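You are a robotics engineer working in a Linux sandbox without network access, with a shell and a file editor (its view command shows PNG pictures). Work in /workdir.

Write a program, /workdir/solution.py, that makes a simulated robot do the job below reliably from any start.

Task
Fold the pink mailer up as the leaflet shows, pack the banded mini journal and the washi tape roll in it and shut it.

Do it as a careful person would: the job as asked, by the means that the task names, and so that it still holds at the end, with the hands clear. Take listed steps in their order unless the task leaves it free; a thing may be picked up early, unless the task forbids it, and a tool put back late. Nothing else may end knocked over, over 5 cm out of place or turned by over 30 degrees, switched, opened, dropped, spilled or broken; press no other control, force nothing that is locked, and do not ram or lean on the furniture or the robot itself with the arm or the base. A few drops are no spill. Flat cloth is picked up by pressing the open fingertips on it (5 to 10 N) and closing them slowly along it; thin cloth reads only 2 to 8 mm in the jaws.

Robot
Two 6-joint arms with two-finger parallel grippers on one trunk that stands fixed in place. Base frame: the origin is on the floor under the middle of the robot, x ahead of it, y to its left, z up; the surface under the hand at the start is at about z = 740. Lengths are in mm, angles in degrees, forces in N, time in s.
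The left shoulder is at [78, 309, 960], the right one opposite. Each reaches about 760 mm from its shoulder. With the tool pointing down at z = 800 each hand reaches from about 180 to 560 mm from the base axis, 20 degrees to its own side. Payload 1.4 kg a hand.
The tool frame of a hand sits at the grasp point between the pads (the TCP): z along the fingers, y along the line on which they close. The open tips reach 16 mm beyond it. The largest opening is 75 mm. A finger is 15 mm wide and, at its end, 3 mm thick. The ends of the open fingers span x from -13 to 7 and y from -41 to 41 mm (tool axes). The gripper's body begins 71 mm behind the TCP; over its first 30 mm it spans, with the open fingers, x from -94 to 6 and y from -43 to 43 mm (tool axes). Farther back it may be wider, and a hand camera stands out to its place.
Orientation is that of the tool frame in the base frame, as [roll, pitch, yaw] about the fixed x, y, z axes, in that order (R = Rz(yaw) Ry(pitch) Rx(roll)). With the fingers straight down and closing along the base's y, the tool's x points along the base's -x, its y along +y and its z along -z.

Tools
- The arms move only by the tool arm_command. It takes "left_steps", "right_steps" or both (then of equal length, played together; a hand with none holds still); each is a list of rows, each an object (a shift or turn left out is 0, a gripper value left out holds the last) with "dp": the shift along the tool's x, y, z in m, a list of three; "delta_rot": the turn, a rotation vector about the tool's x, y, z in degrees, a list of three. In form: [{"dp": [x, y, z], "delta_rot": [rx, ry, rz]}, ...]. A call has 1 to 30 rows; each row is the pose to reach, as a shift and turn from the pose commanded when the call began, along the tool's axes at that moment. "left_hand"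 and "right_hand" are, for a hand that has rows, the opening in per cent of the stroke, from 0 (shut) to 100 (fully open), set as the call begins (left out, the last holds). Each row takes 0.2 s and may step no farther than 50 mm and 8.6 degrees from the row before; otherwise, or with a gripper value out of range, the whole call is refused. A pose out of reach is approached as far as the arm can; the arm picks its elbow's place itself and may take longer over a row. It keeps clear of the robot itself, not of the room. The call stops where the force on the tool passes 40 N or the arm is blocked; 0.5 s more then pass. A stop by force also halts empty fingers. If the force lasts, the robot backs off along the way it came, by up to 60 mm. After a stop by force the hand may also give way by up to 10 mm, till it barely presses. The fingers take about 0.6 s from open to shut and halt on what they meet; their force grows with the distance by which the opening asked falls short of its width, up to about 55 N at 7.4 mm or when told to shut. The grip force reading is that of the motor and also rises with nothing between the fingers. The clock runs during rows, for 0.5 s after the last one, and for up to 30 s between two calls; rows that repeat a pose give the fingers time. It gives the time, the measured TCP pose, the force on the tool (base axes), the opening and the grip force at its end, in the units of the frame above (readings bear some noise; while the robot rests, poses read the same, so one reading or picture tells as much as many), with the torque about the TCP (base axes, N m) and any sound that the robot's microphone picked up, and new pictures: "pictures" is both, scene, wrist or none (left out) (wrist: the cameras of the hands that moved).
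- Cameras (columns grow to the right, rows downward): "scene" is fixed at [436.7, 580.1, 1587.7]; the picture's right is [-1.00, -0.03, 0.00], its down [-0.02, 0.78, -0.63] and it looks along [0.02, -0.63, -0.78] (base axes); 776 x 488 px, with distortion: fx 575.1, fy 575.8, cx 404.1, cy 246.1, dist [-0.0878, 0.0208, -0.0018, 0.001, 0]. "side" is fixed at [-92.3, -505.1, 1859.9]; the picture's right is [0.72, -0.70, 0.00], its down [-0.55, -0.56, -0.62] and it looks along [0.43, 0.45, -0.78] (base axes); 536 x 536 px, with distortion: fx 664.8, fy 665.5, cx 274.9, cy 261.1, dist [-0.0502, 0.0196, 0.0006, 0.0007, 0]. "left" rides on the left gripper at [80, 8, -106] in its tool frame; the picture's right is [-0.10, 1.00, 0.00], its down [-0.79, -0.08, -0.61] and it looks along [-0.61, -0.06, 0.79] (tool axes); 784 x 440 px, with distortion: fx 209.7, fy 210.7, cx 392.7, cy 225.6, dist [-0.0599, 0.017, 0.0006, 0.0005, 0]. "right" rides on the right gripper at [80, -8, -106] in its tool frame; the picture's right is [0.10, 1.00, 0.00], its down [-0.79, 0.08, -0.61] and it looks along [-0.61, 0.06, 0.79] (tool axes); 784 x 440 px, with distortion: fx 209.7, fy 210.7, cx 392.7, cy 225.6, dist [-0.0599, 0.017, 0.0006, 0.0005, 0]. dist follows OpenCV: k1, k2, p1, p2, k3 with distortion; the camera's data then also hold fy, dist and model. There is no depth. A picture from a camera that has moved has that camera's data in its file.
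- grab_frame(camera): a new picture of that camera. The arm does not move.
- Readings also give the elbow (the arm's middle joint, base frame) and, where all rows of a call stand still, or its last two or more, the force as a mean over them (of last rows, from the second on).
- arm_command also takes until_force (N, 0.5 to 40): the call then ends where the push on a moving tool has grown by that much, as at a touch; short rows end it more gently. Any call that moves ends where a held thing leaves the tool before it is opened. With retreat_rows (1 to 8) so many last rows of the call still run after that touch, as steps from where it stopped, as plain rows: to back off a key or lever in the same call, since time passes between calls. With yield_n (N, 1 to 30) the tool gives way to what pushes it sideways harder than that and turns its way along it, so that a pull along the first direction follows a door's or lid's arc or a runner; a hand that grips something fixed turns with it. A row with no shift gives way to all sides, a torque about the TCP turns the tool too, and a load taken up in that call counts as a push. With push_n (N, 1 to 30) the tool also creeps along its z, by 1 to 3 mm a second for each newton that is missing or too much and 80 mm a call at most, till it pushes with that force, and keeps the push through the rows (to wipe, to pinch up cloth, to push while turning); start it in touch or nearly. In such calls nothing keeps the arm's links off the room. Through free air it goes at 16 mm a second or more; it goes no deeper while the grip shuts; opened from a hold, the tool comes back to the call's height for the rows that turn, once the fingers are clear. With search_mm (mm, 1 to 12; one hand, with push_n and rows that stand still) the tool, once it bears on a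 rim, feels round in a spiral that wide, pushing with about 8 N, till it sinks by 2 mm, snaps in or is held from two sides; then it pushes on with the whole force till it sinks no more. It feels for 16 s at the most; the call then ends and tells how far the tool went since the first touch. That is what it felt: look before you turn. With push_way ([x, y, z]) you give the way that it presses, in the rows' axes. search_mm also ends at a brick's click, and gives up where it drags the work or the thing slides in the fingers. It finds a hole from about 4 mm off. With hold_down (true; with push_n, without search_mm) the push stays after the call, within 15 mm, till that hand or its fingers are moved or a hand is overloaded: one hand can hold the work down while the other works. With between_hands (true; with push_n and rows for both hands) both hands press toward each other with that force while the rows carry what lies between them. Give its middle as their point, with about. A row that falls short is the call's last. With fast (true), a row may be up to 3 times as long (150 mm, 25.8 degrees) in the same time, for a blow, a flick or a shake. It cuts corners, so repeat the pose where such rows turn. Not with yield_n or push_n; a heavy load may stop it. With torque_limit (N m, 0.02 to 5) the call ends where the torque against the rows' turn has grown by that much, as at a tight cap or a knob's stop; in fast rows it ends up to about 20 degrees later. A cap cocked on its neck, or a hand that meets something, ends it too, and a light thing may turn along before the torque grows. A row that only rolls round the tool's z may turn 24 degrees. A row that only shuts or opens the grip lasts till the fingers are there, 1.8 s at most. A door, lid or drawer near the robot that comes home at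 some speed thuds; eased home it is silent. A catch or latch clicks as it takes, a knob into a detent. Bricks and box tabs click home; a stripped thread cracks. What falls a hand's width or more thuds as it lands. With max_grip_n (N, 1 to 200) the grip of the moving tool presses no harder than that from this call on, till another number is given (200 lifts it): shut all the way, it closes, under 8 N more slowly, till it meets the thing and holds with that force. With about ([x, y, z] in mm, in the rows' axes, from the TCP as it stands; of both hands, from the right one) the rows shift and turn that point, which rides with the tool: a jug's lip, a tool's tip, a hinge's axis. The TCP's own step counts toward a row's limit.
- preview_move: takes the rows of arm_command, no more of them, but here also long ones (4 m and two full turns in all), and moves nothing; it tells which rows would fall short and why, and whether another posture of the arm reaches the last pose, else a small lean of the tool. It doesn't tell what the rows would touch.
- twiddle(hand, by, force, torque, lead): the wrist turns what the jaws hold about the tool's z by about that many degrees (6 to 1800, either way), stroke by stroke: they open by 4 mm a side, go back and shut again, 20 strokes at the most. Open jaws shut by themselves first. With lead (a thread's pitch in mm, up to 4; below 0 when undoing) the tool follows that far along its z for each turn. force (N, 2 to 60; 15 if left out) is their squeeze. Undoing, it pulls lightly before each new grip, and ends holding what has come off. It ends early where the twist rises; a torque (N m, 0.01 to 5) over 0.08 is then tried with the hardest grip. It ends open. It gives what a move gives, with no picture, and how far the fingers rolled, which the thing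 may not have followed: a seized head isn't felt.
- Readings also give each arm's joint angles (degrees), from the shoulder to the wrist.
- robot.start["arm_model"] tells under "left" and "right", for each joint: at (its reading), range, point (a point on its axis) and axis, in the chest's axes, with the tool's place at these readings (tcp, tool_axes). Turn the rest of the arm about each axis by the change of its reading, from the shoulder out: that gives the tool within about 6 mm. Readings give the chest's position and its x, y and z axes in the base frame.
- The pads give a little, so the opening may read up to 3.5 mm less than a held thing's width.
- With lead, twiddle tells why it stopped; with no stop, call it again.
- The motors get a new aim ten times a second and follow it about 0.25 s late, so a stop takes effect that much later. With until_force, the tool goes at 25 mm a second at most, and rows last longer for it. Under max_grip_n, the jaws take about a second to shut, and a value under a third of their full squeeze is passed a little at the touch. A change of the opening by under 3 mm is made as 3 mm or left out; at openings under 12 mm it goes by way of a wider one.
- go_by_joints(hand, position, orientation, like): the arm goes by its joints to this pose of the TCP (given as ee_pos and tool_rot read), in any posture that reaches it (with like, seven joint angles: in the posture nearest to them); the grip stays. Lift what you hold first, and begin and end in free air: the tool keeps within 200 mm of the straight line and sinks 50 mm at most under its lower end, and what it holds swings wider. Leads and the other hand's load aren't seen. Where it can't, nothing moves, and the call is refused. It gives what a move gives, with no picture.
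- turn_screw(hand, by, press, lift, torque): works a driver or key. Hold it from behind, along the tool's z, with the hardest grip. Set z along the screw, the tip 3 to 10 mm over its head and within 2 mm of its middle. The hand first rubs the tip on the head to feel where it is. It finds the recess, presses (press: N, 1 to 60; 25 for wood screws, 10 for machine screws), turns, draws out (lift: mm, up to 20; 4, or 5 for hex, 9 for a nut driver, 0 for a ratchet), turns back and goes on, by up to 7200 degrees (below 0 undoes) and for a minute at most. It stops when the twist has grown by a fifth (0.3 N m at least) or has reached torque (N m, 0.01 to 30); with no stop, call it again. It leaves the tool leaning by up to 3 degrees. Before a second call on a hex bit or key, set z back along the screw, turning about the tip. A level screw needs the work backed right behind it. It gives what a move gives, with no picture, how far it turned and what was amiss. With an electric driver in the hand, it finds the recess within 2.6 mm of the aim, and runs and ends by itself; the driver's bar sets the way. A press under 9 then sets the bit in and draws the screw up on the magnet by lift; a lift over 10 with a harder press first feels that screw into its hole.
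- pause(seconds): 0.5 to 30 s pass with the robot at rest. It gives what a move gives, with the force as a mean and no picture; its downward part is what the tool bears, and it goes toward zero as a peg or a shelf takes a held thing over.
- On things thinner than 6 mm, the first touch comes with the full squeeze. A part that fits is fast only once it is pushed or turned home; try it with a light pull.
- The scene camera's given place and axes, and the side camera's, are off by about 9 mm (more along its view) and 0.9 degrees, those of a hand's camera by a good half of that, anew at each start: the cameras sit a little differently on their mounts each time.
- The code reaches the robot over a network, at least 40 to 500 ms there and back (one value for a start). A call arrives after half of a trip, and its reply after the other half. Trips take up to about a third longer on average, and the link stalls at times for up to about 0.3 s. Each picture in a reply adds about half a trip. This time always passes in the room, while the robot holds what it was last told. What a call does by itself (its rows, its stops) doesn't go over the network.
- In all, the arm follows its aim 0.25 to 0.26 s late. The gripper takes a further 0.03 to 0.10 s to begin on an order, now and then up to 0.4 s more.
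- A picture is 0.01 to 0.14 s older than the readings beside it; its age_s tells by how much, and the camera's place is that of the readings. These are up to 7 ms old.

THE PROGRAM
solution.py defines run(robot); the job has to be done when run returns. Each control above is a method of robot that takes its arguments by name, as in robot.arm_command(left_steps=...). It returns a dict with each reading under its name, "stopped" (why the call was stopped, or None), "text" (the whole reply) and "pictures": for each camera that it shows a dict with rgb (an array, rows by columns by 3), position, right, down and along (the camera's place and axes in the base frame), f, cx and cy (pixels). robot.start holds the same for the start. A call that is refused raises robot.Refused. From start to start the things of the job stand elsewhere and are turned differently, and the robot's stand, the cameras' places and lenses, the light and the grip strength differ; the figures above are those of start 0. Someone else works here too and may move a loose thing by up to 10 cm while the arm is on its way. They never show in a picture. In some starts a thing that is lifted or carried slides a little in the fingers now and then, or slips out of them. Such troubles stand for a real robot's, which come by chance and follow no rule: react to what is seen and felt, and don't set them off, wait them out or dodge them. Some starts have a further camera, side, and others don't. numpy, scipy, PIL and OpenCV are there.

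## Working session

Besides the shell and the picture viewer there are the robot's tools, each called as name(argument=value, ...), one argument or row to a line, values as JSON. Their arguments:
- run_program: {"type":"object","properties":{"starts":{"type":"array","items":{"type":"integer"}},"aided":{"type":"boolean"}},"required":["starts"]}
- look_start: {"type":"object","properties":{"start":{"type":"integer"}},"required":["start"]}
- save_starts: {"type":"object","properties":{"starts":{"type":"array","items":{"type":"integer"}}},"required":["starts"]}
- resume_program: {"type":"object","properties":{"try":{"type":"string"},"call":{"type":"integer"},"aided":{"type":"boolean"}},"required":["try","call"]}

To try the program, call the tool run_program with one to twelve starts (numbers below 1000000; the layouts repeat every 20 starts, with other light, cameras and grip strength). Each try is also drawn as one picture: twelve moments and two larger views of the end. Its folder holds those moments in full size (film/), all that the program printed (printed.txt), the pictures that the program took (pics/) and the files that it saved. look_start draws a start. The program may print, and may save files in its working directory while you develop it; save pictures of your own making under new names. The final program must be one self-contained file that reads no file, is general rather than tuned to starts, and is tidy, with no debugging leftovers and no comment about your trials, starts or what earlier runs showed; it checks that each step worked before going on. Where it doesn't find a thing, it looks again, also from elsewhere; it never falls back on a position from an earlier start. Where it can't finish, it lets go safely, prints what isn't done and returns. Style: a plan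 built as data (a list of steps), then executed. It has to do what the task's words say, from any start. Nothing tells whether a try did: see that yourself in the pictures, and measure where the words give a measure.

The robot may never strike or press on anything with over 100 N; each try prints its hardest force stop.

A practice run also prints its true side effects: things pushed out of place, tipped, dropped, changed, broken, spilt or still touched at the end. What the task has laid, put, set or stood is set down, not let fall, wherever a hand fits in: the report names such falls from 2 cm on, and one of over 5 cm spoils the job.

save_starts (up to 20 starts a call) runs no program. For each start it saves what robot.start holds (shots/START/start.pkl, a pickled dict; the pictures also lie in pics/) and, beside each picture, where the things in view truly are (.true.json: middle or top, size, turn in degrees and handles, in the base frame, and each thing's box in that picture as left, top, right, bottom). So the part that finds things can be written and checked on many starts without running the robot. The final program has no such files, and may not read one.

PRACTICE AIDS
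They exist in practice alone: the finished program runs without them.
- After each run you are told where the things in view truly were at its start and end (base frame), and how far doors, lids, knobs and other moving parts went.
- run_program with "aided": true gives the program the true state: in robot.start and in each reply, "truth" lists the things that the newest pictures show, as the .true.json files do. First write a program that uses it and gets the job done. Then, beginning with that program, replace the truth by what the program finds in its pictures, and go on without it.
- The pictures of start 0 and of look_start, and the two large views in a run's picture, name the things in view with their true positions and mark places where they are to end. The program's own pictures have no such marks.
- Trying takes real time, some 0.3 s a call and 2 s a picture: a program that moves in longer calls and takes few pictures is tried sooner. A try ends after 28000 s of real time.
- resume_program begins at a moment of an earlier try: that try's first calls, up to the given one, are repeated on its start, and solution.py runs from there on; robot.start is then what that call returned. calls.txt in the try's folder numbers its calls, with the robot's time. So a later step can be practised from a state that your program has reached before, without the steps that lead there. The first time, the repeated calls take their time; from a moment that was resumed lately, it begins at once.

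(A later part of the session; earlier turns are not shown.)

```bash
cd /workdir && cat src/d_skills.py
```

```text
# ---------------------------------------------------------------- handling the card

WALL = 57.9
SCOOP_PLACE, SCOOP_PIN = (350, 130, -112), (10, -10, 110, 15)


def flap_grip(side, lean=18, ahead=25, depth=20):
    """A grip on a side's inner wall, ahead of its middle, with the camera to the front."""
    return side + ' inner', tip_at((SIDE[side] * ahead, 56.9 - depth, 0), upright(0, lean, SIDE[side]))


def ear_grip(side, wall, lean, height=32, depth=20):
    """A grip on an ear, from its free end, with the camera toward the wall's foot."""
    top = SIDE[side] * (1 if wall == 'front' else -1)
    return '%s %s ear' % (side, wall), tip_at((top * height, 48 - depth, 0), upright(0, -lean, -top))


LID_GRIP = 'lid', tip_at((-55, 78, 0), upright(0, -32, 1))
TUCK_GRIP = 'flap', tip_at((35, 32, 0), upright(0, 40, 1))


# How far each ear is swept and at what height; then, at three angles, the hand's heading, lean and spin.
EAR_SWEEPS = {
    'right back ear': (146, 12, (20, 115, 165), (95, 40, 30), (42, 42, 42), (-97, -80, -85)),
    'right front ear': (137, 12, (20, 115, 165), (78, 80, 105), (44, 42, 35), (0, -35, -75)),
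    'left back ear': (146, 30, (0, 75, 145), (103, 50, 26), (32, 44, 47), (-102, -78, -78)),
    'left front ear': (142, 30, (0, 75, 145), (1, 29, 73), (20, 48, 57), (-91, -33, -45))}

WING_SWEEPS = {'right': ((98, 59, 62), (62, 42, 52), (-115, -122, -128)), 'left': ((102, 62, 46), (37, 45, 48), (-101, -116, -113))}


class FlapEdge:
    """Tool poses at the free edge of a side flap that lies flat, about the two creases at its top."""
    RADIUS, JAWS = 60.4, 44

    def __init__(self, frame, side):
        self.side, self.frame = SIDE[side], Mailer(frame).hinge(side + ' inner') @ shift(y=-3.5)

    def pad(self, width=JAWS):
        return TIP - [0, self.side * width / 2, 0]

    def finger(self, point, force, slope, width):
        turn = rot(z=-self.side * np.interp(slope, [55, 75], [0, 12])) @ upright(slope, 18, self.side)
        return pushing(self.frame @ tip_at(point, turn, self.pad(width)[1]), self.frame[:3, :3] @ force, self.pad(width))

    def beside(self, out, up, thrust=0, press=0):
        """The outer pad on the table beside the edge, or so far from there."""
        return self.finger((25 * self.side, self.RADIUS + out, up - 2.5), (0, -thrust, -press), 83, self.JAWS)

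    def bearing(self, angle, slope, sunk, thrust, width=JAWS):
        """The outer pad bearing the edge, which is raised by angle and has slid up the pad by sunk."""
        spring = 1.2 + 130 * np.radians(min(angle, 11 + 0.45 * angle)) / self.RADIUS
        force = polar(0, spring if thrust else 1, angle + 90) - polar(0, thrust, angle)
        return self.finger(polar(25 * self.side, self.RADIUS, angle) - polar(0, sunk, slope), force, slope, width)

    def under(self, pose):
        return np.hypot(*apply(inv(self.frame) @ pose, self.pad())[1:]) < self.RADIUS - 7


class SideFlap:
    """Tool poses at a side flap, given in its cross-section: outward and upward from the foot of its outer wall."""

    def __init__(self, box, side):
        self.side, self.frame = SIDE[side], box.hinge(side + ' outer')

    def jaws(self, tip, slope, width, force=(0, 0), ahead=None, pinch=0):
        """The inner fingertip at tip, the fingers rising from it at slope; with pinch, that tip bears on the
        inner wall's foot and the other finger on the outer wall's top."""
        pad = TIP + [0, self.side * width / 2, 0]
        turn = upright(slope, np.interp(slope, [25, 50], [10, 31]), self.side)
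        ahead = ahead or np.interp(tip[1], [10, 45], [16, 27])
        T, push = pushing(self.frame @ tip_at((self.side * ahead, *tip), turn, pad[1]), self.frame[:3, :3] @ (0, *force), pad)
        return T, push + np.r_[0, 0, 0, self.frame[:3, 0] * 45 * pinch]

    def astride(self, outer, top, inner, inside, outside, force=0, aside=0):
        """A fingertip on the inner wall and one on the outer, so far from their top, with the creases at these angles."""
        knee = polar(0, WALL, outer) + polar(0, 6.9, outer + top)
        a = (knee + polar(0, inside, outer + top + inner) + polar(0, 1.5, outer + top + inner - 90))[1:]
        span = (polar(0, WALL - outside, outer) + polar(0, 1.5, outer - 90))[1:] - a
        width = np.linalg.norm(span)
        return self.jaws(a + (aside, 0), 90 + np.degrees(np.arctan2(*span[::-1])), width, polar(0, force, outer + 90)[1:]), width


# An item's width; the turns at which it is gripped, how far behind its middle and how hard; its place across the floor;
# and the colour that it shows there, over at least so many square mm.
Item = namedtuple('Item', 'width turns offset squeeze place colour area')
ITEMS = {'tape': Item(42, range(0, 360, 15), 2, 10, 32, sky_blue, 70), 'journal': Item(53, (0, 180), 17, 35, -26, plain, 1600)}

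# For a wall: the stances on the way to its ear, the lean and skew of the bite, the stance of the twist and those after it.
TWISTS = {'back': ([(360, 220, -98, 35)], 20, 18, (357, 130, -98, 5, -7, 86), [(360, 220, -98, 35)]),
          'front': ([(378, 222, -80, 0, 0, 15), (376, 225, -62, -33)], 40, 8, (340, 115, -101, 20, 5, 115), [(375, 205, -90, 0, 0, 30), (375, 205, -90)])}


class Job(Bench):
    def insist(self, hand, way, within=2):
        """Press on till the fingertips are as far along way as they are aimed."""
        arm = self.rig[hand]
        for _ in range(8):
            if (apply(arm.aim, TIP) - apply(arm.pose, TIP)) @ way < within:
                return
            self.go(hand, arm.pushed(way))

    def scoop_merit(self):
        """A function that tells how easily the left flap is scooped up where the mailer has these frames."""
        frame = on_table(*SCOOP_PLACE)
        edge, (name, grip) = FlapEdge(frame, 'left'), flap_grip('left')
        broken = Mailer(frame).folded({'left top': 94, 'left inner': 6}).panel(name) @ grip
        pin = frame @ tip_at((*SCOOP_PIN[:2], CARD), leaning('right', SCOOP_PIN[2], 35))
        keys = {'left': [edge.beside(0, 0, 11, 4), edge.bearing(26, 72, 2, 8), edge.bearing(36, 48, 12, 4), pushing(broken, apply(rot(z=SCOOP_PLACE[2]), (10, 0, -4)))],
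                'right': [pushing(pin, down(SCOOP_PIN[3]))]}
        keys = {hand: inv(frame) @ [self.rig[hand].order(*key) for key in rows] for hand, rows in keys.items()}
        return lambda frames: np.min([leeways(hand, frames[:, None] @ commands).min(1) for hand, commands in keys.items()], 0)

    def line_up(self):
        """Push the flat mailer to where its left flap can be scooped up."""
        pusher = Pusher(self.eyes.views(), self.room, self.scoop_merit())
        for count in range(12):
            self.look()
            worth = pusher.worth(self.level()[None])[0]
            attainable, push = (worth, None) if worth > 9 else pusher.first_push(self.level(), 12, SCOOP_PLACE)
            print('  worth %.0f of %.0f' % (worth, attainable), place_of(self.box.frame))  #dev
            if worth > max(3.3, attainable - 3 - count / 2):
                return
            require(attainable > 3.3, 'there is no room to push the mailer within reach')
            self.push(*push)
        raise Trouble('the mailer did not come within reach')

    def push(self, way, strides, eases):
        """Land a fingertip beside an edge of the flat mailer and slide it over the table, trailing if it can."""
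        def merit(choice):
            (hand, turn), ease = choice
            ends = self.level() @ PUSH_MOTION[way, [0, strides]]
            dig = max(digging(hand, tip_at(apply(F, PUSH_POINT[way]), turn), F[:3, :3] @ PUSH_WAY[way]) for F in ends)
            return min(ease, 14) - 14 * abs(dig + 0.35)

        (hand, turn), _ = max((choice for choice in zip(PUSH_TURNS, eases) if choice[1] > 6), key=merit)

        def finger(stride, out=0, up=0, press=0, thrust=0):
            frame = self.level() @ PUSH_MOTION[way, stride]
            heading = frame[:3, :3] @ PUSH_WAY[way]
            return pushing(tip_at(apply(frame, PUSH_POINT[way]) - out * heading + (0, 0, up), turn), thrust * heading + down(press))

        self.park(OTHER[hand], 400)
        before = self.level()
        self.reach(hand, finger(0, 12, 40)[0], 0)
        self.look(hand)
        if np.linalg.norm(gap(before, self.level())) > 12:
            return
        self.go(hand, finger(0, 12, 10), speed=60)
        self.rig.settle(hand)
        self.go(hand, finger(0, 12), finger(0, 12, 0, 4), speed=14)
        if self.go(hand, *[finger(stride, 0, 0, 4, 3) for stride in range(strides + 1)], speed=40):
            self.rig.learn_lag(hand, 0.6)
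            self.go(hand, finger(strides, 0, 0, 2, 3), speed=25)
        self.rig[hand].lag *= 0.3
        T, back = self.rig[hand].pose, finger(strides, 4)[0][:3, 3] - finger(strides)[0][:3, 3]
        self.go(hand, shift(*back + (0, 0, 4)) @ T, shift(*3 * back + (0, 0, 50)) @ T, speed=60)
        self.box = Mailer(self.level() @ PUSH_MOTION[way, strides], self.box.angles)
        print('  pushed', hand, PUSH_POINT[way], strides, 'to', place_of(self.box.frame))  #dev

    def eased(self, box):
        """The mailer moved aside by as little as lets the hands that hold it follow."""
        def merit(step):
            commands = {hand: self.rig[hand].order(shift(*step) @ box.panel(name) @ grip, np.zeros(6)) for hand, (name, grip) in self.grips.items()}
            return min(3, *[leeway(hand, [T]) for hand, T in commands.items()]) - np.linalg.norm(step) / 12

        if merit((0, 0)) == 3:
            return box
        step = max(product(range(-12, 31, 6), range(-16, 17, 8)), key=merit)
        print('  eased', step, round(merit((0, 0)), 1), round(merit(step), 1))  #dev
        return Mailer(shift(*step) @ box.frame, box.angles)

    def bring(self, *goals, press=0, speed=110, spin=30):
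        """Take the mailer through these states with the hands that hold it."""
        paths = {hand: [] for hand in self.grips}
        for goal in goals:
            ends = [gap(self.box.panel(name) @ grip, goal.panel(name) @ grip) for name, grip in self.grips.values()]
            count = 1 + int(max(max(np.linalg.norm(step[:3]) / 40, np.linalg.norm(step[3:]) / 11) for step in ends))
            for state in [self.box.toward(goal, share) for share in np.linspace(0, 1, count + 1)[1:]]:
                self.box = self.eased(state)
                for hand, (name, grip) in self.grips.items():
                    paths[hand].append(pushing(self.box.panel(name) @ grip, down(press)))
        if not self.rig.move(paths, speed=speed, spin=spin):
            name, grip = self.grips['left']
            self.box = Mailer(self.rig['left'].pose @ inv(self.box.panel(name) @ grip) @ self.box.frame, self.box.angles)
            raise Trouble('an arm was stopped with the mailer in its hand')
        self.check_grips()

    def check_grips(self):
        for hand in self.grips:
            require(self.rig[hand].width > 1, 'the card slipped out of the %s hand' % hand)

    def bite(self, hand, name, grip, width, skew=0, run_up=45):
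        """Come in along a panel, or askew to it, and close the jaws on it."""
        def poses():
            bitten = self.box.folded({name: self.box.angles[name] + skew})
            T = bitten.panel(name) @ grip
            return bitten, T, shift(*self.box.panel(name)[:3, 2] * -37 * sin(skew)) @ T

        self.approach(hand, lambda: back_off(poses()[2], run_up), width)
        bitten, T, opened = poses()
        self.go(hand, back_off(opened, run_up))
        self.rig.settle(hand)
        self.go(hand, opened, speed=50)
        self.peek('in', hand)  #dev
        self.go(hand, opened, T, width=0, max_grip_n=200, dwell=3, speed=40)
        self.box, self.grips[hand] = bitten, (name, grip)
        self.peek('bitten', hand)  #dev
        require(self.rig[hand].width > 1, 'the %s hand missed the %s' % (hand, name))

    def let_go(self, hand):
        T, (width, distance) = self.rig[hand].aim, (40, 70) if self.grips[hand][0] == 'lid' else (30, 45)
        self.go(hand, T, T, back_off(T, distance), width=width, speed=70)
        del self.grips[hand]

    def pin(self, hand, point, turn, force, brace=(0, 0)):
        """Hold the mailer down with the shut fingers."""
        def pose(height):
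            return self.level() @ shift(z=height) @ tip_at(point, turn)

        self.approach(hand, lambda: pose(45), 0)
        self.go(hand, pose(10), speed=70)
        self.rig.settle(hand, 1.5)
        self.go(hand, pose(-2), self.bearing_down(hand, pose(0), force, brace), speed=14)
        self.pins.add(hand)
        self.peek('pinned', hand)  #dev

    def bearing_down(self, hand, T, force, brace=(0, 0)):
        """A waypoint that presses down; far out, where the arm is soft, it leans outward a little."""
        outward = T[:3, 3] - [60, -300 * SIDE[hand], T[2, 3]]
        for slant in np.arange(0, 0.21, 0.04):
            push = self.level()[:3, :3] @ (*brace, -force) + outward / np.linalg.norm(outward) * slant * force
            trail = np.linalg.norm(gap(T, self.rig[hand].order(*pushing(T, push)))[:3])
            if trail < TRAIL:
                break
        return pushing(T, push * min(1, TRAIL / trail))

    def unpin(self, hand):
        T = self.rig[hand].aim
        self.go(hand, shift(z=3) @ T, back_off(shift(z=25) @ T, 45), speed=70)
        self.pins.discard(hand)

    def pin_floor(self, hand, x, y, heading=45, force=17):
        self.pin(hand, (x, y, CARD), leaning(hand, heading, 35), force, (-3 * SIDE[hand], 0))

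    def pin_wall(self, hand, y, *turn):
        self.pin(hand, (SIDE[hand] * 85, y, WALL + CARD), leaning(hand, *turn), 15, (-4.5 * SIDE[hand], 0))

    def lift_edge(self, hand, thrust, rows):
        """Land a pad beside a side flap, bear against its edge and go on through rows of bearings. Gives the lag in free air."""
        edge = FlapEdge(self.level(), hand)
        self.go(hand, edge.beside(6, 10), speed=50)
        self.rig.settle(hand, 1)
        free = self.rig[hand].lag.copy()
        self.go(hand, edge.beside(6, -1), edge.beside(6, 0, 0, 4), edge.beside(0, 0, thrust / 2.5, 4), edge.beside(0, 0, thrust, 4), speed=14)
        for bearings in rows:
            self.go(hand, *[edge.bearing(*bearing) for bearing in bearings], speed=45)
            self.peek('scoop', hand, all=[hand + ' outer', hand + ' top', hand + ' inner'])  #dev
            self.rig.learn_lag(hand, 0.5)
        return free

    def scoop(self, hand):
        """Take hold of a flat side flap: bend its edge up till it stays off the table, then slide a pad in under it."""
        arm = self.rig[hand]
        self.approach(hand, lambda: FlapEdge(self.level(), hand).beside(6, 37)[0], FlapEdge.JAWS)
        for attempt in range(6):
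            edge = FlapEdge(self.level(), hand)
            if attempt % 2:
                free = self.lift_edge(hand, 4, [[(9, 80, 4, 4), (18, 70, 7, 3), (26, 58, 10, 3)], [(36, 48, 14, 2)]])
                if edge.under(arm.pose):
                    break
            else:
< truncated lines 275-455 >
...h(16, 6, 7), pinch(12, 13, 7), speed=15, dwell=3)
        self.peek('slid', hand, all=[hand + ' outer', hand + ' top', hand + ' inner'])  #dev
        self.go(hand, pinch(12, 2, 2), speed=30)
        middle = apply(inv(flap.frame) @ arm.pose, TIP - [0, 0, 26])[1]
        self.box = Mailer(shift(*flap.frame[:3, 1] * (middle + 3.2)) @ self.box.frame, self.box.angles)
        flap = SideFlap(self.box, hand)
        self.go(hand, flap.jaws((-16.5, 14), 90, 26), width=26, speed=60, dwell=1)
        self.peek('open', hand)  #dev
        self.go(hand, flap.jaws((-16.5, 68), 90, 26, ahead=28), speed=50)

    def take_flap(self, hand):
        """Take a side flap by its inner wall."""
        if hand in self.grips:
            return
        if self.box.corners_of(hand + ' inner')[:, 2].max() > TABLE + 30:
            self.bite(hand, *flap_grip(hand), 30)
        else:
            self.scoop(hand)

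    def crease_flap(self, hand):
        self.take_flap(hand)
        self.break_top(hand)

    def twist_wall(self, wall):
        """With an ear in the right hand, bend its wall far over; the left hand turns the rest of the mailer against it."""
        ear, (before, lean, skew, stance, after) = 'right %s ear' % wall, TWISTS[wall]
        way = [self.stand(self.box, *place) for place in before]
        way[-1] = way[-1].toward(self.stand(self.box, *after[0]), max(0, self.box.angles[wall] / 86))
        if wall == 'back':
            self.bring(self.box.placed(*place_of(self.box.frame), 20))
        self.bring(*way)
        self.look()
        slip = np.linalg.norm(gap(self.grips['left'][1], flap_grip('left')[1])[3:])
        print('  slip %.1f' % slip)  #dev
        require(slip < 9, 'the mailer slid in the fingers')
        self.bite('right', *ear_grip('right', wall, lean), 55, skew)
        self.bring(self.box.folded({wall: 160, ear: -8}).placed(*stance))
        self.peek('twisted', 'right')  #dev
        self.rig.wait(22)
        self.bring(*[self.stand(self.box.folded({wall: 86, ear: 0}), *place) for place in after])
        self.let_go('right')

    def prepare_wall(self, hand):
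        creased = self.box.angles[hand + ' top'] > 32
        self.take_flap(hand)
        if not creased:
            self.break_top(hand)
        self.lift_wall(hand)

    def roll_right_wall(self):
        self.right_front()
        self.roll_wall('right')

    def fetch(self, *place):
        """Unless the mailer is at this place, slide it there by its lid; the lid is left leaning back a little."""
        off = gap(self.box.frame, self.stand(self.box, *place).frame)
        if np.linalg.norm(off[:2]) < 25 and abs(off[5]) < 7 or self.box.angles['left wing'] > 30:
            return
        if 'left' not in self.grips or self.grips['left'][0] != 'lid':
            self.change_hold((Job.take_lid, 'left'))
        self.park('right')
        self.bring(self.stand(self.box.folded({'lid': 2}), *place), press=-1)
        self.look()
        self.rig.learn_lag('left')
        self.bring(self.stand(self.box, *place), press=-1)
        self.rig['left'].lag *= 0.3
        self.bring(self.box, press=6)
        self.bring(self.box.folded({'lid': -16}), press=6, speed=60)
        self.peek('leant', 'left')  #dev
        self.bring(self.box.folded({'lid': -3}), press=1, speed=60)

    def seek_item(self, name, views, middle, span):
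        """How clearly the views show an item near middle, and the frame under it."""
        found = []
        for base in (4, 0):
            score, frame = PATTERNS[name].seek(views, 16 + base, middle, span, self.box)
            if (self.room(frame[:3, 3], ['board']) < 0) == (base > 0):
                found.append((score, shift(z=base) @ frame))
        return max(found, key=lambda row: row[0], default=(0, frame))

    def grasp(self, name, frame):
        """The pose in which the right hand takes an item most easily."""
        item, things = ITEMS[name], self.obstacles(['leaflet'])

        def pose(turn, lean):
            return frame @ rot(z=turn) @ tip_at((0, -item.offset, 4), leaning('right', 0, lean))

        def ease(way):
            poses = [shift(z=z) @ pose(*way) for z in (0, 45)]
            q = inverse('right', np.array(poses))[0]
            room = self.rig.clearance('right', q, things)[:, -32:].min()
            return min(12, leeway('right', poses), room) + way[1] / 10 - abs(q[0, 5]) / 100

        return pose(*max(product(item.turns, (29, 22, 15)), key=ease))

    def pick(self, name):
        item = ITEMS[name]
        middle = self.fixtures['board'][:2, 3]
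        frame = self.spot(name, lambda views: self.seek_item(name, views, middle, 200), middle, 90)
        for _ in range(4):
            self.reach('right', shift(z=45) @ self.grasp(name, frame), STROKE)
            self.go('right', self.rig['right'].aim)
            score, seen = self.seek_item(name, self.eyes.views(), frame[:2, 3], 30)
            print('  hover', round(score, 2), place_of(seen))  #dev
            require(score > 0.6, 'the %s is no longer there' % name)
            T, frame = self.grasp(name, seen), seen
            if np.linalg.norm(gap(shift(z=45) @ T, self.rig['right'].aim)) < 25:
                break
        self.go('right', shift(z=45) @ T, shift(z=20) @ T, speed=70)
        self.rig.settle('right', 1)
        self.go('right', T, speed=25)
        self.go('right', T, width=0, max_grip_n=item.squeeze, dwell=7)
        print('  gripped', name, self.rig['right'].width)  #dev
        self.taken = T
        self.check_item(name)
        self.go('right', shift(z=35) @ T, speed=70)
        self.check_item(name)

    def pack(self, name):
        """Set an item down on the floor; it is carried low, and the hand leans to the front, away from the lid."""
        hand, item, arm = 'right', ITEMS[name], self.rig['right']

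        def over(height, x=item.place):
            return self.level() @ tip_at((x, -19 - height / 20, CARD + 4 + height), leaning(hand, 0, 29))

        def carry(*poses, speed):
            self.check_item(name)
            require(self.go(hand, *poses, speed=speed), 'the arm was stopped with the %s in its hand' % name)
            self.check_item(name)

        if self.packed(name):
            return
        self.pick(name)
        self.approach(hand, lambda: over(40, 162))
        carry(over(40, 155), over(74, 140), over(74), over(45), speed=100)
        self.rig.settle(hand)
        carry(over(12), speed=50)
        self.rig.settle(hand, 1)
        carry(over(-1), over(-1), speed=14)
        self.peek('down', hand)  #dev
        self.taken = None
        self.go(hand, over(0), width=item.width + 7, dwell=3)
        self.go(hand, over(75), shift(z=15) @ back_off(over(75), 30), speed=60)
        require(self.packed(name), 'the %s is not to be seen in the mailer' % name)

    def check_item(self, name):
        require(abs(self.rig['right'].width - ITEMS[name].width) < 3.5, 'the %s is not fast in the hand' % name)

    def packed(self, name):
        """Whether the item is seen to lie in the mailer."""
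        grid = apply(self.level(), np.mgrid[-72:73:2, -44:45:2, 19:20][..., 0].transpose(1, 2, 0))
        area = 4 * np.sum(evidence(self.eyes.views(), ITEMS[name].colour, grid, self.box, inside=True) > 0)
        print('  packed?', name, area)  #dev
        return area > ITEMS[name].area

    def pin_contents(self, hand, *turn):
        self.pin(hand, (-12, -10, CARD + 16), leaning(hand, *turn), 15)

    def fold_wing(self, hand, goal=158):
        """Sweep a wing of the upright lid round, nearly onto the lid, with the shut fingers."""
        s, name, arm = SIDE[hand], hand + ' wing', self.rig[hand]

        def finger(angle, radius=40, force=0):
            C = self.box.hinge(name)
            turn = rot(z=place_of(self.box.frame)[2]) @ leaning(hand, *[np.interp(angle, (0, 80, 155), row) for row in WING_SWEEPS[hand]])
            point = apply(C, polar(-s * 48, radius, angle) - polar(0, 5, angle + 90))
            return pushing(self.swung(hand, tip_at(point, turn) @ shift(x=4)), C[:3, :3] @ polar(0, force, angle + 90))

        self.approach(hand, lambda: self.swung(hand, back_off(finger(-25, 45)[0], 25)), 0)
        self.go(hand, finger(-25, 45), speed=60)
        self.rig.settle(hand, 2)
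        free = arm.lag.copy()
        for angle in (0, 20, 40, 60, 85, 110, 135, goal - 10, goal):
            self.go(hand, finger(angle, force=2), speed=60)
            self.peek('wing %d' % angle, hand, 'scene side', all=['back', 'lid', name])  #dev
            require(self.rig.learn_lag(hand, 0.6) < 20, 'the %s is caught' % name)
        self.rig.wait(22)
        arm.lag = free
        self.go(hand, *[finger(a) for a in (135, 115, 95, 75)], finger(65, 50), back_off(finger(65, 55)[0], 40), speed=70)
        self.box = self.box.folded({name: 90})

    def bend_tuck(self, hand, goal=122):
        """Bend the tuck flap in the jaws as far as the wrist turns, and then on with one finger."""
        (name, grip), arm = TUCK_GRIP, self.rig[hand]

        def finger(angle, width, force):
            P = self.box.folded({'lid': 2, name: angle}).panel(name)
            turn = self.box.hinge(name) @ upright(np.interp(angle, (80, 130), (74, 66)), 40, 1)
            turn[:3, 3] = 0
            drag = (60 - force * (32 + 100 * cos(angle))) / (100 * sin(angle)) if force else 0
            return pushing(tip_at(apply(P, (35, 32, -1.5)), turn, -width / 2), P[:3, :3] @ (0, drag, force), TIP - [0, width / 2, 0])

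        self.bite(hand, name, grip, 40, 18, 32)
        for angle, force in ((25, 4), (50, 3.5), (78, 2.5)):
            self.box = self.box.folded({name: angle})
            T = self.box.panel(name) @ grip
            self.go(hand, pushing(T, self.box.panel('lid')[:3, 2] * -force, apply(inv(T), self.box.panel(name)[:3, 3])), speed=50)
            self.peek('tuck', hand)  #dev
        self.grips.pop(hand)
        for angle, width, force in ((80, 3, 4), (84, 9, 6), (90, 16, 6), (98, 26, 5.5), (goal, 28, 5)):
            self.go(hand, finger(angle, width, force), width=width, speed=40)
            self.peek('tuck %d' % angle, hand, all=['lid', 'flap'])  #dev
        self.insist(hand, self.box.folded({name: goal}).panel(name)[:3, 2])
        self.peek('bent', hand, all=['lid', 'flap'])  #dev
        self.rig.wait(4)
        self.go(hand, finger(90, 28, 3), finger(60, 28, 0), back_off(finger(52, 28, 0)[0], 50), speed=50)
        self.box = self.box.folded({name: 70})

    def shut_lid(self, hand, x=15, lean=46):
        """With a finger on the tuck flap and one on the lid, lead the flap in behind the front wall and press the lid down."""
        arm, rest = self.rig[hand], self.box.angles

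        def jaws(point, tilt, across, force):
            T = self.level() @ tip_at(point, rot(x=90) @ upright(tilt, lean, 1), across)
            return pushing(T, down(force))

        def on(name, along, lid, flap=0):
            return apply(Mailer(shift(), rest).folded({'lid': lid, 'flap': flap}).panel(name), (x, along, -1.5))

        def astride(lid, flap, force, off=0):
            tilt = max(-12, lid + flap / 2 - 90)
            width = min(48, (35 * sin(flap) + 1.5 * (1 - cos(flap))) / cos(lid - tilt))
            return jaws(on('flap', 35, lid, flap) + (0, 0, off), tilt, width / 2, force), width

        (ready, _), width = astride(rest['lid'], rest['flap'], 0, 25)
        self.reach(hand, ready, width)
        self.look(hand)
        self.go(hand, astride(rest['lid'], rest['flap'], 0, 8)[0], speed=40)
        self.rig.settle(hand, 1)
        free = arm.lag.copy()
        for row in ((6, 70, 2), (9, 80, 3.5), (13, 90, 4.5), (20, 99, 5), (30, 106, 5), (42, 112, 4.5), (52, 115, 4), (60, 116, 4), (67, 115, 4)):
            pose, width = astride(*row)
            self.go(hand, pose, width=width, max_grip_n=200, speed=35)
            self.rig.learn_lag(hand, 0.6)
            self.peek('tuck %s' % (row,), hand, all=['lid', 'flap'])  #dev
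        for lid, tilt, width, force in ((69, 27, 44, 3), (72, 12, 56, 4), (84, 0, 62, 5)):
            self.go(hand, jaws(on('lid', 67, lid), tilt, -width / 2, force), width=width, speed=25)
            self.peek('down %d' % lid, hand, all=['lid', 'flap'])  #dev
        arm.lag = free
        self.go(hand, jaws(on('lid', 67, 92), 0, -31, 10), speed=14, dwell=2)
        self.peek('down', hand, all=['lid', 'flap'])  #dev
        self.rig.wait(20)
        self.box = self.box.folded({'lid': 90, 'flap': 90})
        self.go(hand, jaws(on('lid', 67, 90), 0, -31, 0), jaws(on('lid', 67, 90) + (0, 0, 50), 0, -31, 0), speed=40)
        self.peek('shut', hand, all=['lid', 'flap'])  #dev

    def wait_clear(self):
        self.rig.wait(20)

    def change_hold(self, hold):
        """End the present hold, park the free hands and take up the new one."""
        old, self.hold = self.hold, hold
        if old and old[1] in self.grips:
            self.let_go(old[1])
        elif old and old[1] in self.pins:
            self.unpin(old[1])
        for hand in HANDS:
            if hand not in self.grips and not (hold and hand == hold[1]):
                self.park(hand)
        if hold:
            if old and old[1] == hold[1]:
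                self.look()
            hold[0](self, *hold[1:])

    def withdraw(self, hand):
        """Stop pressing, open the jaws a little if they hold something, and draw the fingers out."""
        arm = self.rig[hand]
        arm.lag, T = 0.3 * arm.lag, arm.pose
        if hand not in self.grips and self.rig.clearance(hand, [inverse(hand, T)[0]], self.obstacles()).min() > 10:
            return
        self.go(hand, T, speed=60)
        self.go(hand, T, width=min(STROKE, arm.width + 15 * (arm.width > 1)), max_grip_n=200, dwell=2)
        way = [back_off(T, 45), shift(z=35) @ back_off(T, 45)]
        self.go(hand, *[pose if leeway(hand, [pose]) > 0 else shift(z=20) @ T for pose in way], speed=60)
        self.grips.pop(hand, None)
        self.pins.discard(hand)

    def regroup(self):
        """After trouble: put down what is held, take both hands away and look."""
        if self.taken is not None and self.rig['right'].width > 10:
            self.reach('right', shift(z=35) @ self.taken)
            self.go('right', shift(z=10) @ self.taken, speed=60)
            self.go('right', self.taken, speed=14)
            self.withdraw('right')
        self.taken = None
        for hand in [hand for hand in self.grips if self.rig[hand].width <= 1 or hand == 'right']:
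            self.withdraw(hand)
        if self.grips:
            with suppress(Trouble):
                self.look()
            with suppress(Trouble):
                self.bring(self.stand(self.box, *place_of(self.box.frame)), speed=60)
        for hand in sorted(HANDS, key=lambda hand: hand in self.pins):
            self.withdraw(hand)
        self.hold = None
        if self.eyes.calibrated:
            with suppress(Trouble):
                self.look()
            self.change_hold(None)
            self.look()
```

```bash
cd /workdir && sed -n 273,457p src/d_skills.py
```

```text
                    break
            else:
                free = self.lift_edge(hand, 11, [[(9, 83, 2, 8), (18, 80, 2, 8), (26, 80, 2, 8)], [(42, 78, 2, 7)], [(42 + 4 * attempt, 78, 2, 7)]])
            arm.lag = free
            self.go(hand, edge.beside(12, 32), speed=50)
            self.look(hand)
        else:
            raise Trouble('the %s flap did not lift' % hand)
        for row in ((44, 48, 20, 2), (50, 52, 22, 0)):
            self.go(hand, edge.bearing(*row), speed=50)
            self.rig.learn_lag(hand, 0.6)
        self.go(hand, edge.bearing(50, 52, 22, 0, 22), width=22)
        self.box = self.box.folded({hand + ' top': 26, hand + ' inner': 26})
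        name, grip = self.grips[hand] = flap_grip(hand)
        self.go(hand, self.box.panel(name) @ grip, width=0, max_grip_n=200, dwell=3)
        arm.lag = free
        self.peek('bitten', hand)  #dev
        require(arm.width > 1, 'the %s hand missed the flap' % hand)

    def lead_flap(self, hand, *rows, speed=50):
        """Lead the side flap in the hand through rows of its three angles, a thrust along its outer wall and a lift."""
        name, grip = self.grips[hand]
        path = []
        for outer, top, inner, thrust, lift in rows:
            self.box = self.box.folded({hand + ' outer': outer, hand + ' top': top, hand + ' inner': inner})
            T = self.box.panel(name) @ grip
            force = self.box.panel(hand + ' outer')[:3, :3] @ (0, -thrust, lift)
            path.append(pushing(T, force, apply(inv(T), self.box.panel(name)[:3, 3])))
        require(self.go(hand, *path, speed=speed), 'the %s arm was stopped at the side flap' % hand)

    def break_top(self, hand):
        """Of the two creases at a side wall's top, make the outer one give way: the thrust adds to its load."""
        self.lead_flap(hand, (0, 26, 24, 0, -4), (0, 30, 24, 6, -4), (0, 40, 22, 10, -4), speed=40)
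        self.lead_flap(hand, *[(0, top, inner, 10, -4) for top, inner in ((52, 18), (64, 14), (76, 11), (88, 8), (94, 6))])
        self.rig.wait(10)
        self.peek('top', hand)  #dev
        self.lead_flap(hand, (0, 82, 8, 0, -1), (0, 52, 6, 0, 0))

    def lift_wall(self, hand):
        """Lift a side's outer wall by its flap, so that a finger fits under it."""
        self.lead_flap(hand, (2, 60, 8, 0, 1), (12, 60, 8, 0, 4), (26, 55, 8, 0, 4), (44, 45, 6, 0, 3))
        self.peek('lifted', hand)  #dev
        self.lead_flap(hand, (24, 46, 9, 0, 0))
        self.let_go(hand)

    def stand_wall(self, hand):
        """Push a side's outer wall upright with the shut fingers."""
        def finger(angle, force=0, aside=0):
            tip = (polar(0, np.interp(angle, [30, 75], [47, 43]), angle) + polar(0, 5, angle - 90))[1:] + (aside, 0)
            return SideFlap(self.box, hand).jaws(tip, np.interp(angle, [20, 90], [28, 55]), 0, polar(0, force, angle + 90)[1:], 12)

        start = self.box.angles[hand + ' outer'] - 3
        self.reach(hand, back_off(finger(start, aside=25)[0], 30), 0)
        self.go(hand, finger(start, aside=25), speed=60)
        self.rig.settle(hand)
        free = self.rig[hand].lag.copy()
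        for rows in (((start, 0), (30, 3), (45, 4), (60, 4)), ((75, 3), (89, 3))):
            self.go(hand, *[finger(max(angle, start), force) for angle, force in rows], speed=50)
            self.rig.learn_lag(hand, 0.4)
        for _ in range(3):
            self.go(hand, finger(89, 3), dwell=2)
            self.rig.learn_lag(hand, 0.7)
        self.rig.wait(8)
        self.peek('stood', hand)  #dev
        self.rig[hand].lag = free
        self.go(hand, finger(70), finger(50), finger(40, aside=25), speed=60)
        self.box = self.box.folded({hand + ' outer': 51})

    def poke_ear(self, hand, wall):
        """Sweep an ear round its upright crease with the shut fingers."""
        s, t, name = SIDE[hand], 1 if wall == 'back' else -1, '%s %s ear' % (hand, wall)
        goal, height, angles, *turns = EAR_SWEEPS[name]
        arm = self.rig[hand]

        def finger(angle, radius=33, force=0):
            C = self.box.hinge(name)
            point = apply(C, polar(-s * t * height, radius, angle) - polar(0, 5, angle + 90))
            point[2] = max(point[2], TABLE + 12)
            turn = rot(z=place_of(self.box.frame)[2]) @ leaning(hand, *[np.interp(angle, angles, row) for row in turns])
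            return pushing(self.swung(hand, tip_at(point, turn) @ shift(x=4)), C[:3, :3] @ polar(0, force, angle + 90))

        self.approach(hand, lambda: self.swung(hand, back_off(finger(-30, 45)[0], 25)), 0)
        self.go(hand, finger(-30, 45), speed=60)
        self.rig.settle(hand, 2)
        free = arm.lag.copy()
        for angle in (0, 20, 40, 60, 85, 110, goal - 10, goal):
            self.go(hand, finger(angle, force=1.5), speed=60)
            self.rig.learn_lag(hand, 0.6)
        self.peek('poked', hand)  #dev
        self.rig.wait(15)
        arm.lag = free
        self.go(hand, *[finger(a) for a in (120, 100, 85, 65)], finger(50, 45), back_off(finger(45, 55)[0], 40), speed=70)
        self.box = self.box.folded({name: 82})

    def take_lid(self, hand):
        """Take the lid by its corner, and draw the back wall upright by it."""
        name, grip = LID_GRIP
        straight = self.box.folded({'back': 88, 'lid': 0})
        T = straight.panel(name) @ grip
        opened = shift(*apply(self.box.panel(name) @ grip, TIP - [0, 0, 30]) - apply(T, TIP - [0, 0, 30])) @ T
        self.reach(hand, back_off(opened, 60), 62)
        self.rig.settle(hand, 2)
        self.go(hand, opened, speed=60)
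        self.go(hand, opened, pushing(T, down(2)), width=0, max_grip_n=200, dwell=3, speed=60)
        require(self.rig[hand].width > 1, 'the left hand missed the lid')
        self.box, self.grips[hand] = straight, LID_GRIP
        self.look()

    def steady_back(self, hand, *place):
        """Hold the back wall upright, and the mailer down, by the lid."""
        self.take_lid(hand)
        self.bring(self.stand(self.box.folded({'back': 89, 'lid': 9}), *place), press=-1, speed=60)
        self.bring(self.box, press=7)

    def right_front(self):
        """Push the front wall upright; it stays close to that."""
        def finger(angle, force=0, off=4):
            P = self.box.folded({'front': angle}).panel('front')
            turn = rot(z=place_of(self.box.frame)[2]) @ leaning('right', 45, 25, 50)
            return pushing(tip_at(apply(P, (-45, 45, -off)), turn), P[:3, 2] * force)

        start = self.box.angles['front']
        self.reach('right', finger(start, off=20)[0], 0)
        self.rig.settle('right', 2)
        self.go('right', finger(85, 0.5), finger(96, 0.5), speed=25, dwell=2)
        self.peek('front', 'right')  #dev
        self.go('right', finger(start, off=20), speed=20)
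        self.box = self.box.folded({'front': 85})

    def roll_wall(self, hand):
        """With a finger on either side, roll a side's inner wall over the ears and squeeze it till its tab is in the slot."""
        flap, arm = SideFlap(self.box, hand), self.rig[hand]
        slant = sum(self.box.angles[hand + part] for part in (' outer', ' top', ' inner'))
        (ready, _), width = flap.astride(55, 70, 14, 42, 20, aside=45 + 1.6 * max(0, 105 - slant))
        self.reach(hand, ready, width)
        self.rig.settle(hand)
        free = arm.lag.copy()
        for rows in ([(55, 70, 14, 42, 20, 1, 20), (57, 70, 14, 42, 20, 1), (70, 70, 14, 42, 20, 1)],
                     [(80, 70, 14, 42, 20, 1), (86, 70, 16, 41, 20, 1)]):
            self.go(hand, *[flap.astride(*row)[0] for row in rows], speed=50)
            self.rig.learn_lag(hand, 0.5)
        self.peek('up', hand)  #dev
        for row in ((82, 20, 42, 26), (90, 32, 42, 32), (92, 48, 42, 37), (92, 64, 42, 40)):
            pose, width = flap.astride(89, *row, 1)
            self.go(hand, pose, speed=30, width=width, max_grip_n=200, dwell=2)
            self.rig.learn_lag(hand, 0.4)
        self.peek('over', hand)  #dev
        arm.lag = free
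        self.go(hand, flap.jaws((-31, 11), 90, 33), width=33, speed=25, dwell=1)
        self.rig.learn_lag(hand, 0.6)
        self.box = self.box.folded({hand + ' outer': 90, hand + ' top': 76, hand + ' inner': 103, hand + ' front ear': 90, hand + ' back ear': 90})
        self.go(hand, flap.jaws((-14.5, 16), 91, 22, pinch=2), width=22, speed=15, dwell=2)
        self.peek('w22', hand)  #dev
        arm.lag = free
        self.seat_tab(hand)
        self.box = self.box.folded({hand + ' top': 93, hand + ' inner': 86, 'front': 88})
        self.look(hand)
        require(hand + ' inner' in locked(self.box), 'the %s wall sprang back' % hand)
        self.press_wall(hand)

    def press_wall(self, hand):
        """Push a rolled wall all the way down from above."""
        def finger(height, force=0):
            return SideFlap(self.box, hand).jaws((-3.5, height), 90, 0, (0, -force), 15)

        self.go(hand, finger(72), width=0, speed=40, dwell=3)
        self.rig.settle(hand, 1)
        self.go(hand, finger(58), finger(59, 14), speed=14, dwell=3)
        self.peek('pressed', hand, all=['front', 'back', hand + ' outer', hand + ' top', hand + ' inner'])  #dev
        self.go(hand, finger(63), finger(90), speed=50)

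    def seat_tab(self, hand):
        """Pinch the foot of a rolled wall over its slot and stroke it down."""
        flap, arm = SideFlap(self.box, hand), self.rig[hand]

        def pinch(height, force, pinch=0):
            return flap.jaws((-8, height), 91, 9, (0, -force), pinch=pinch)

        for width in (5, 11, 8):
            self.go(hand, pinch(17, 2, 2), width=width, speed=15, dwell=3)
        require(arm.width < 12, 'the %s wall did not close on its ears' % hand)
        self.peek('shut', hand, all=[hand + ' outer', hand + ' top', hand + ' inner'])  #dev
        self.go(hand, pinch(16, 6, 7), pinch(12, 13, 7), speed=15, dwell=3)
        self.peek('slid', hand, all=[hand + ' outer', hand + ' top', hand + ' inner'])  #dev
        self.go(hand, pinch(12, 2, 2), speed=30)
```

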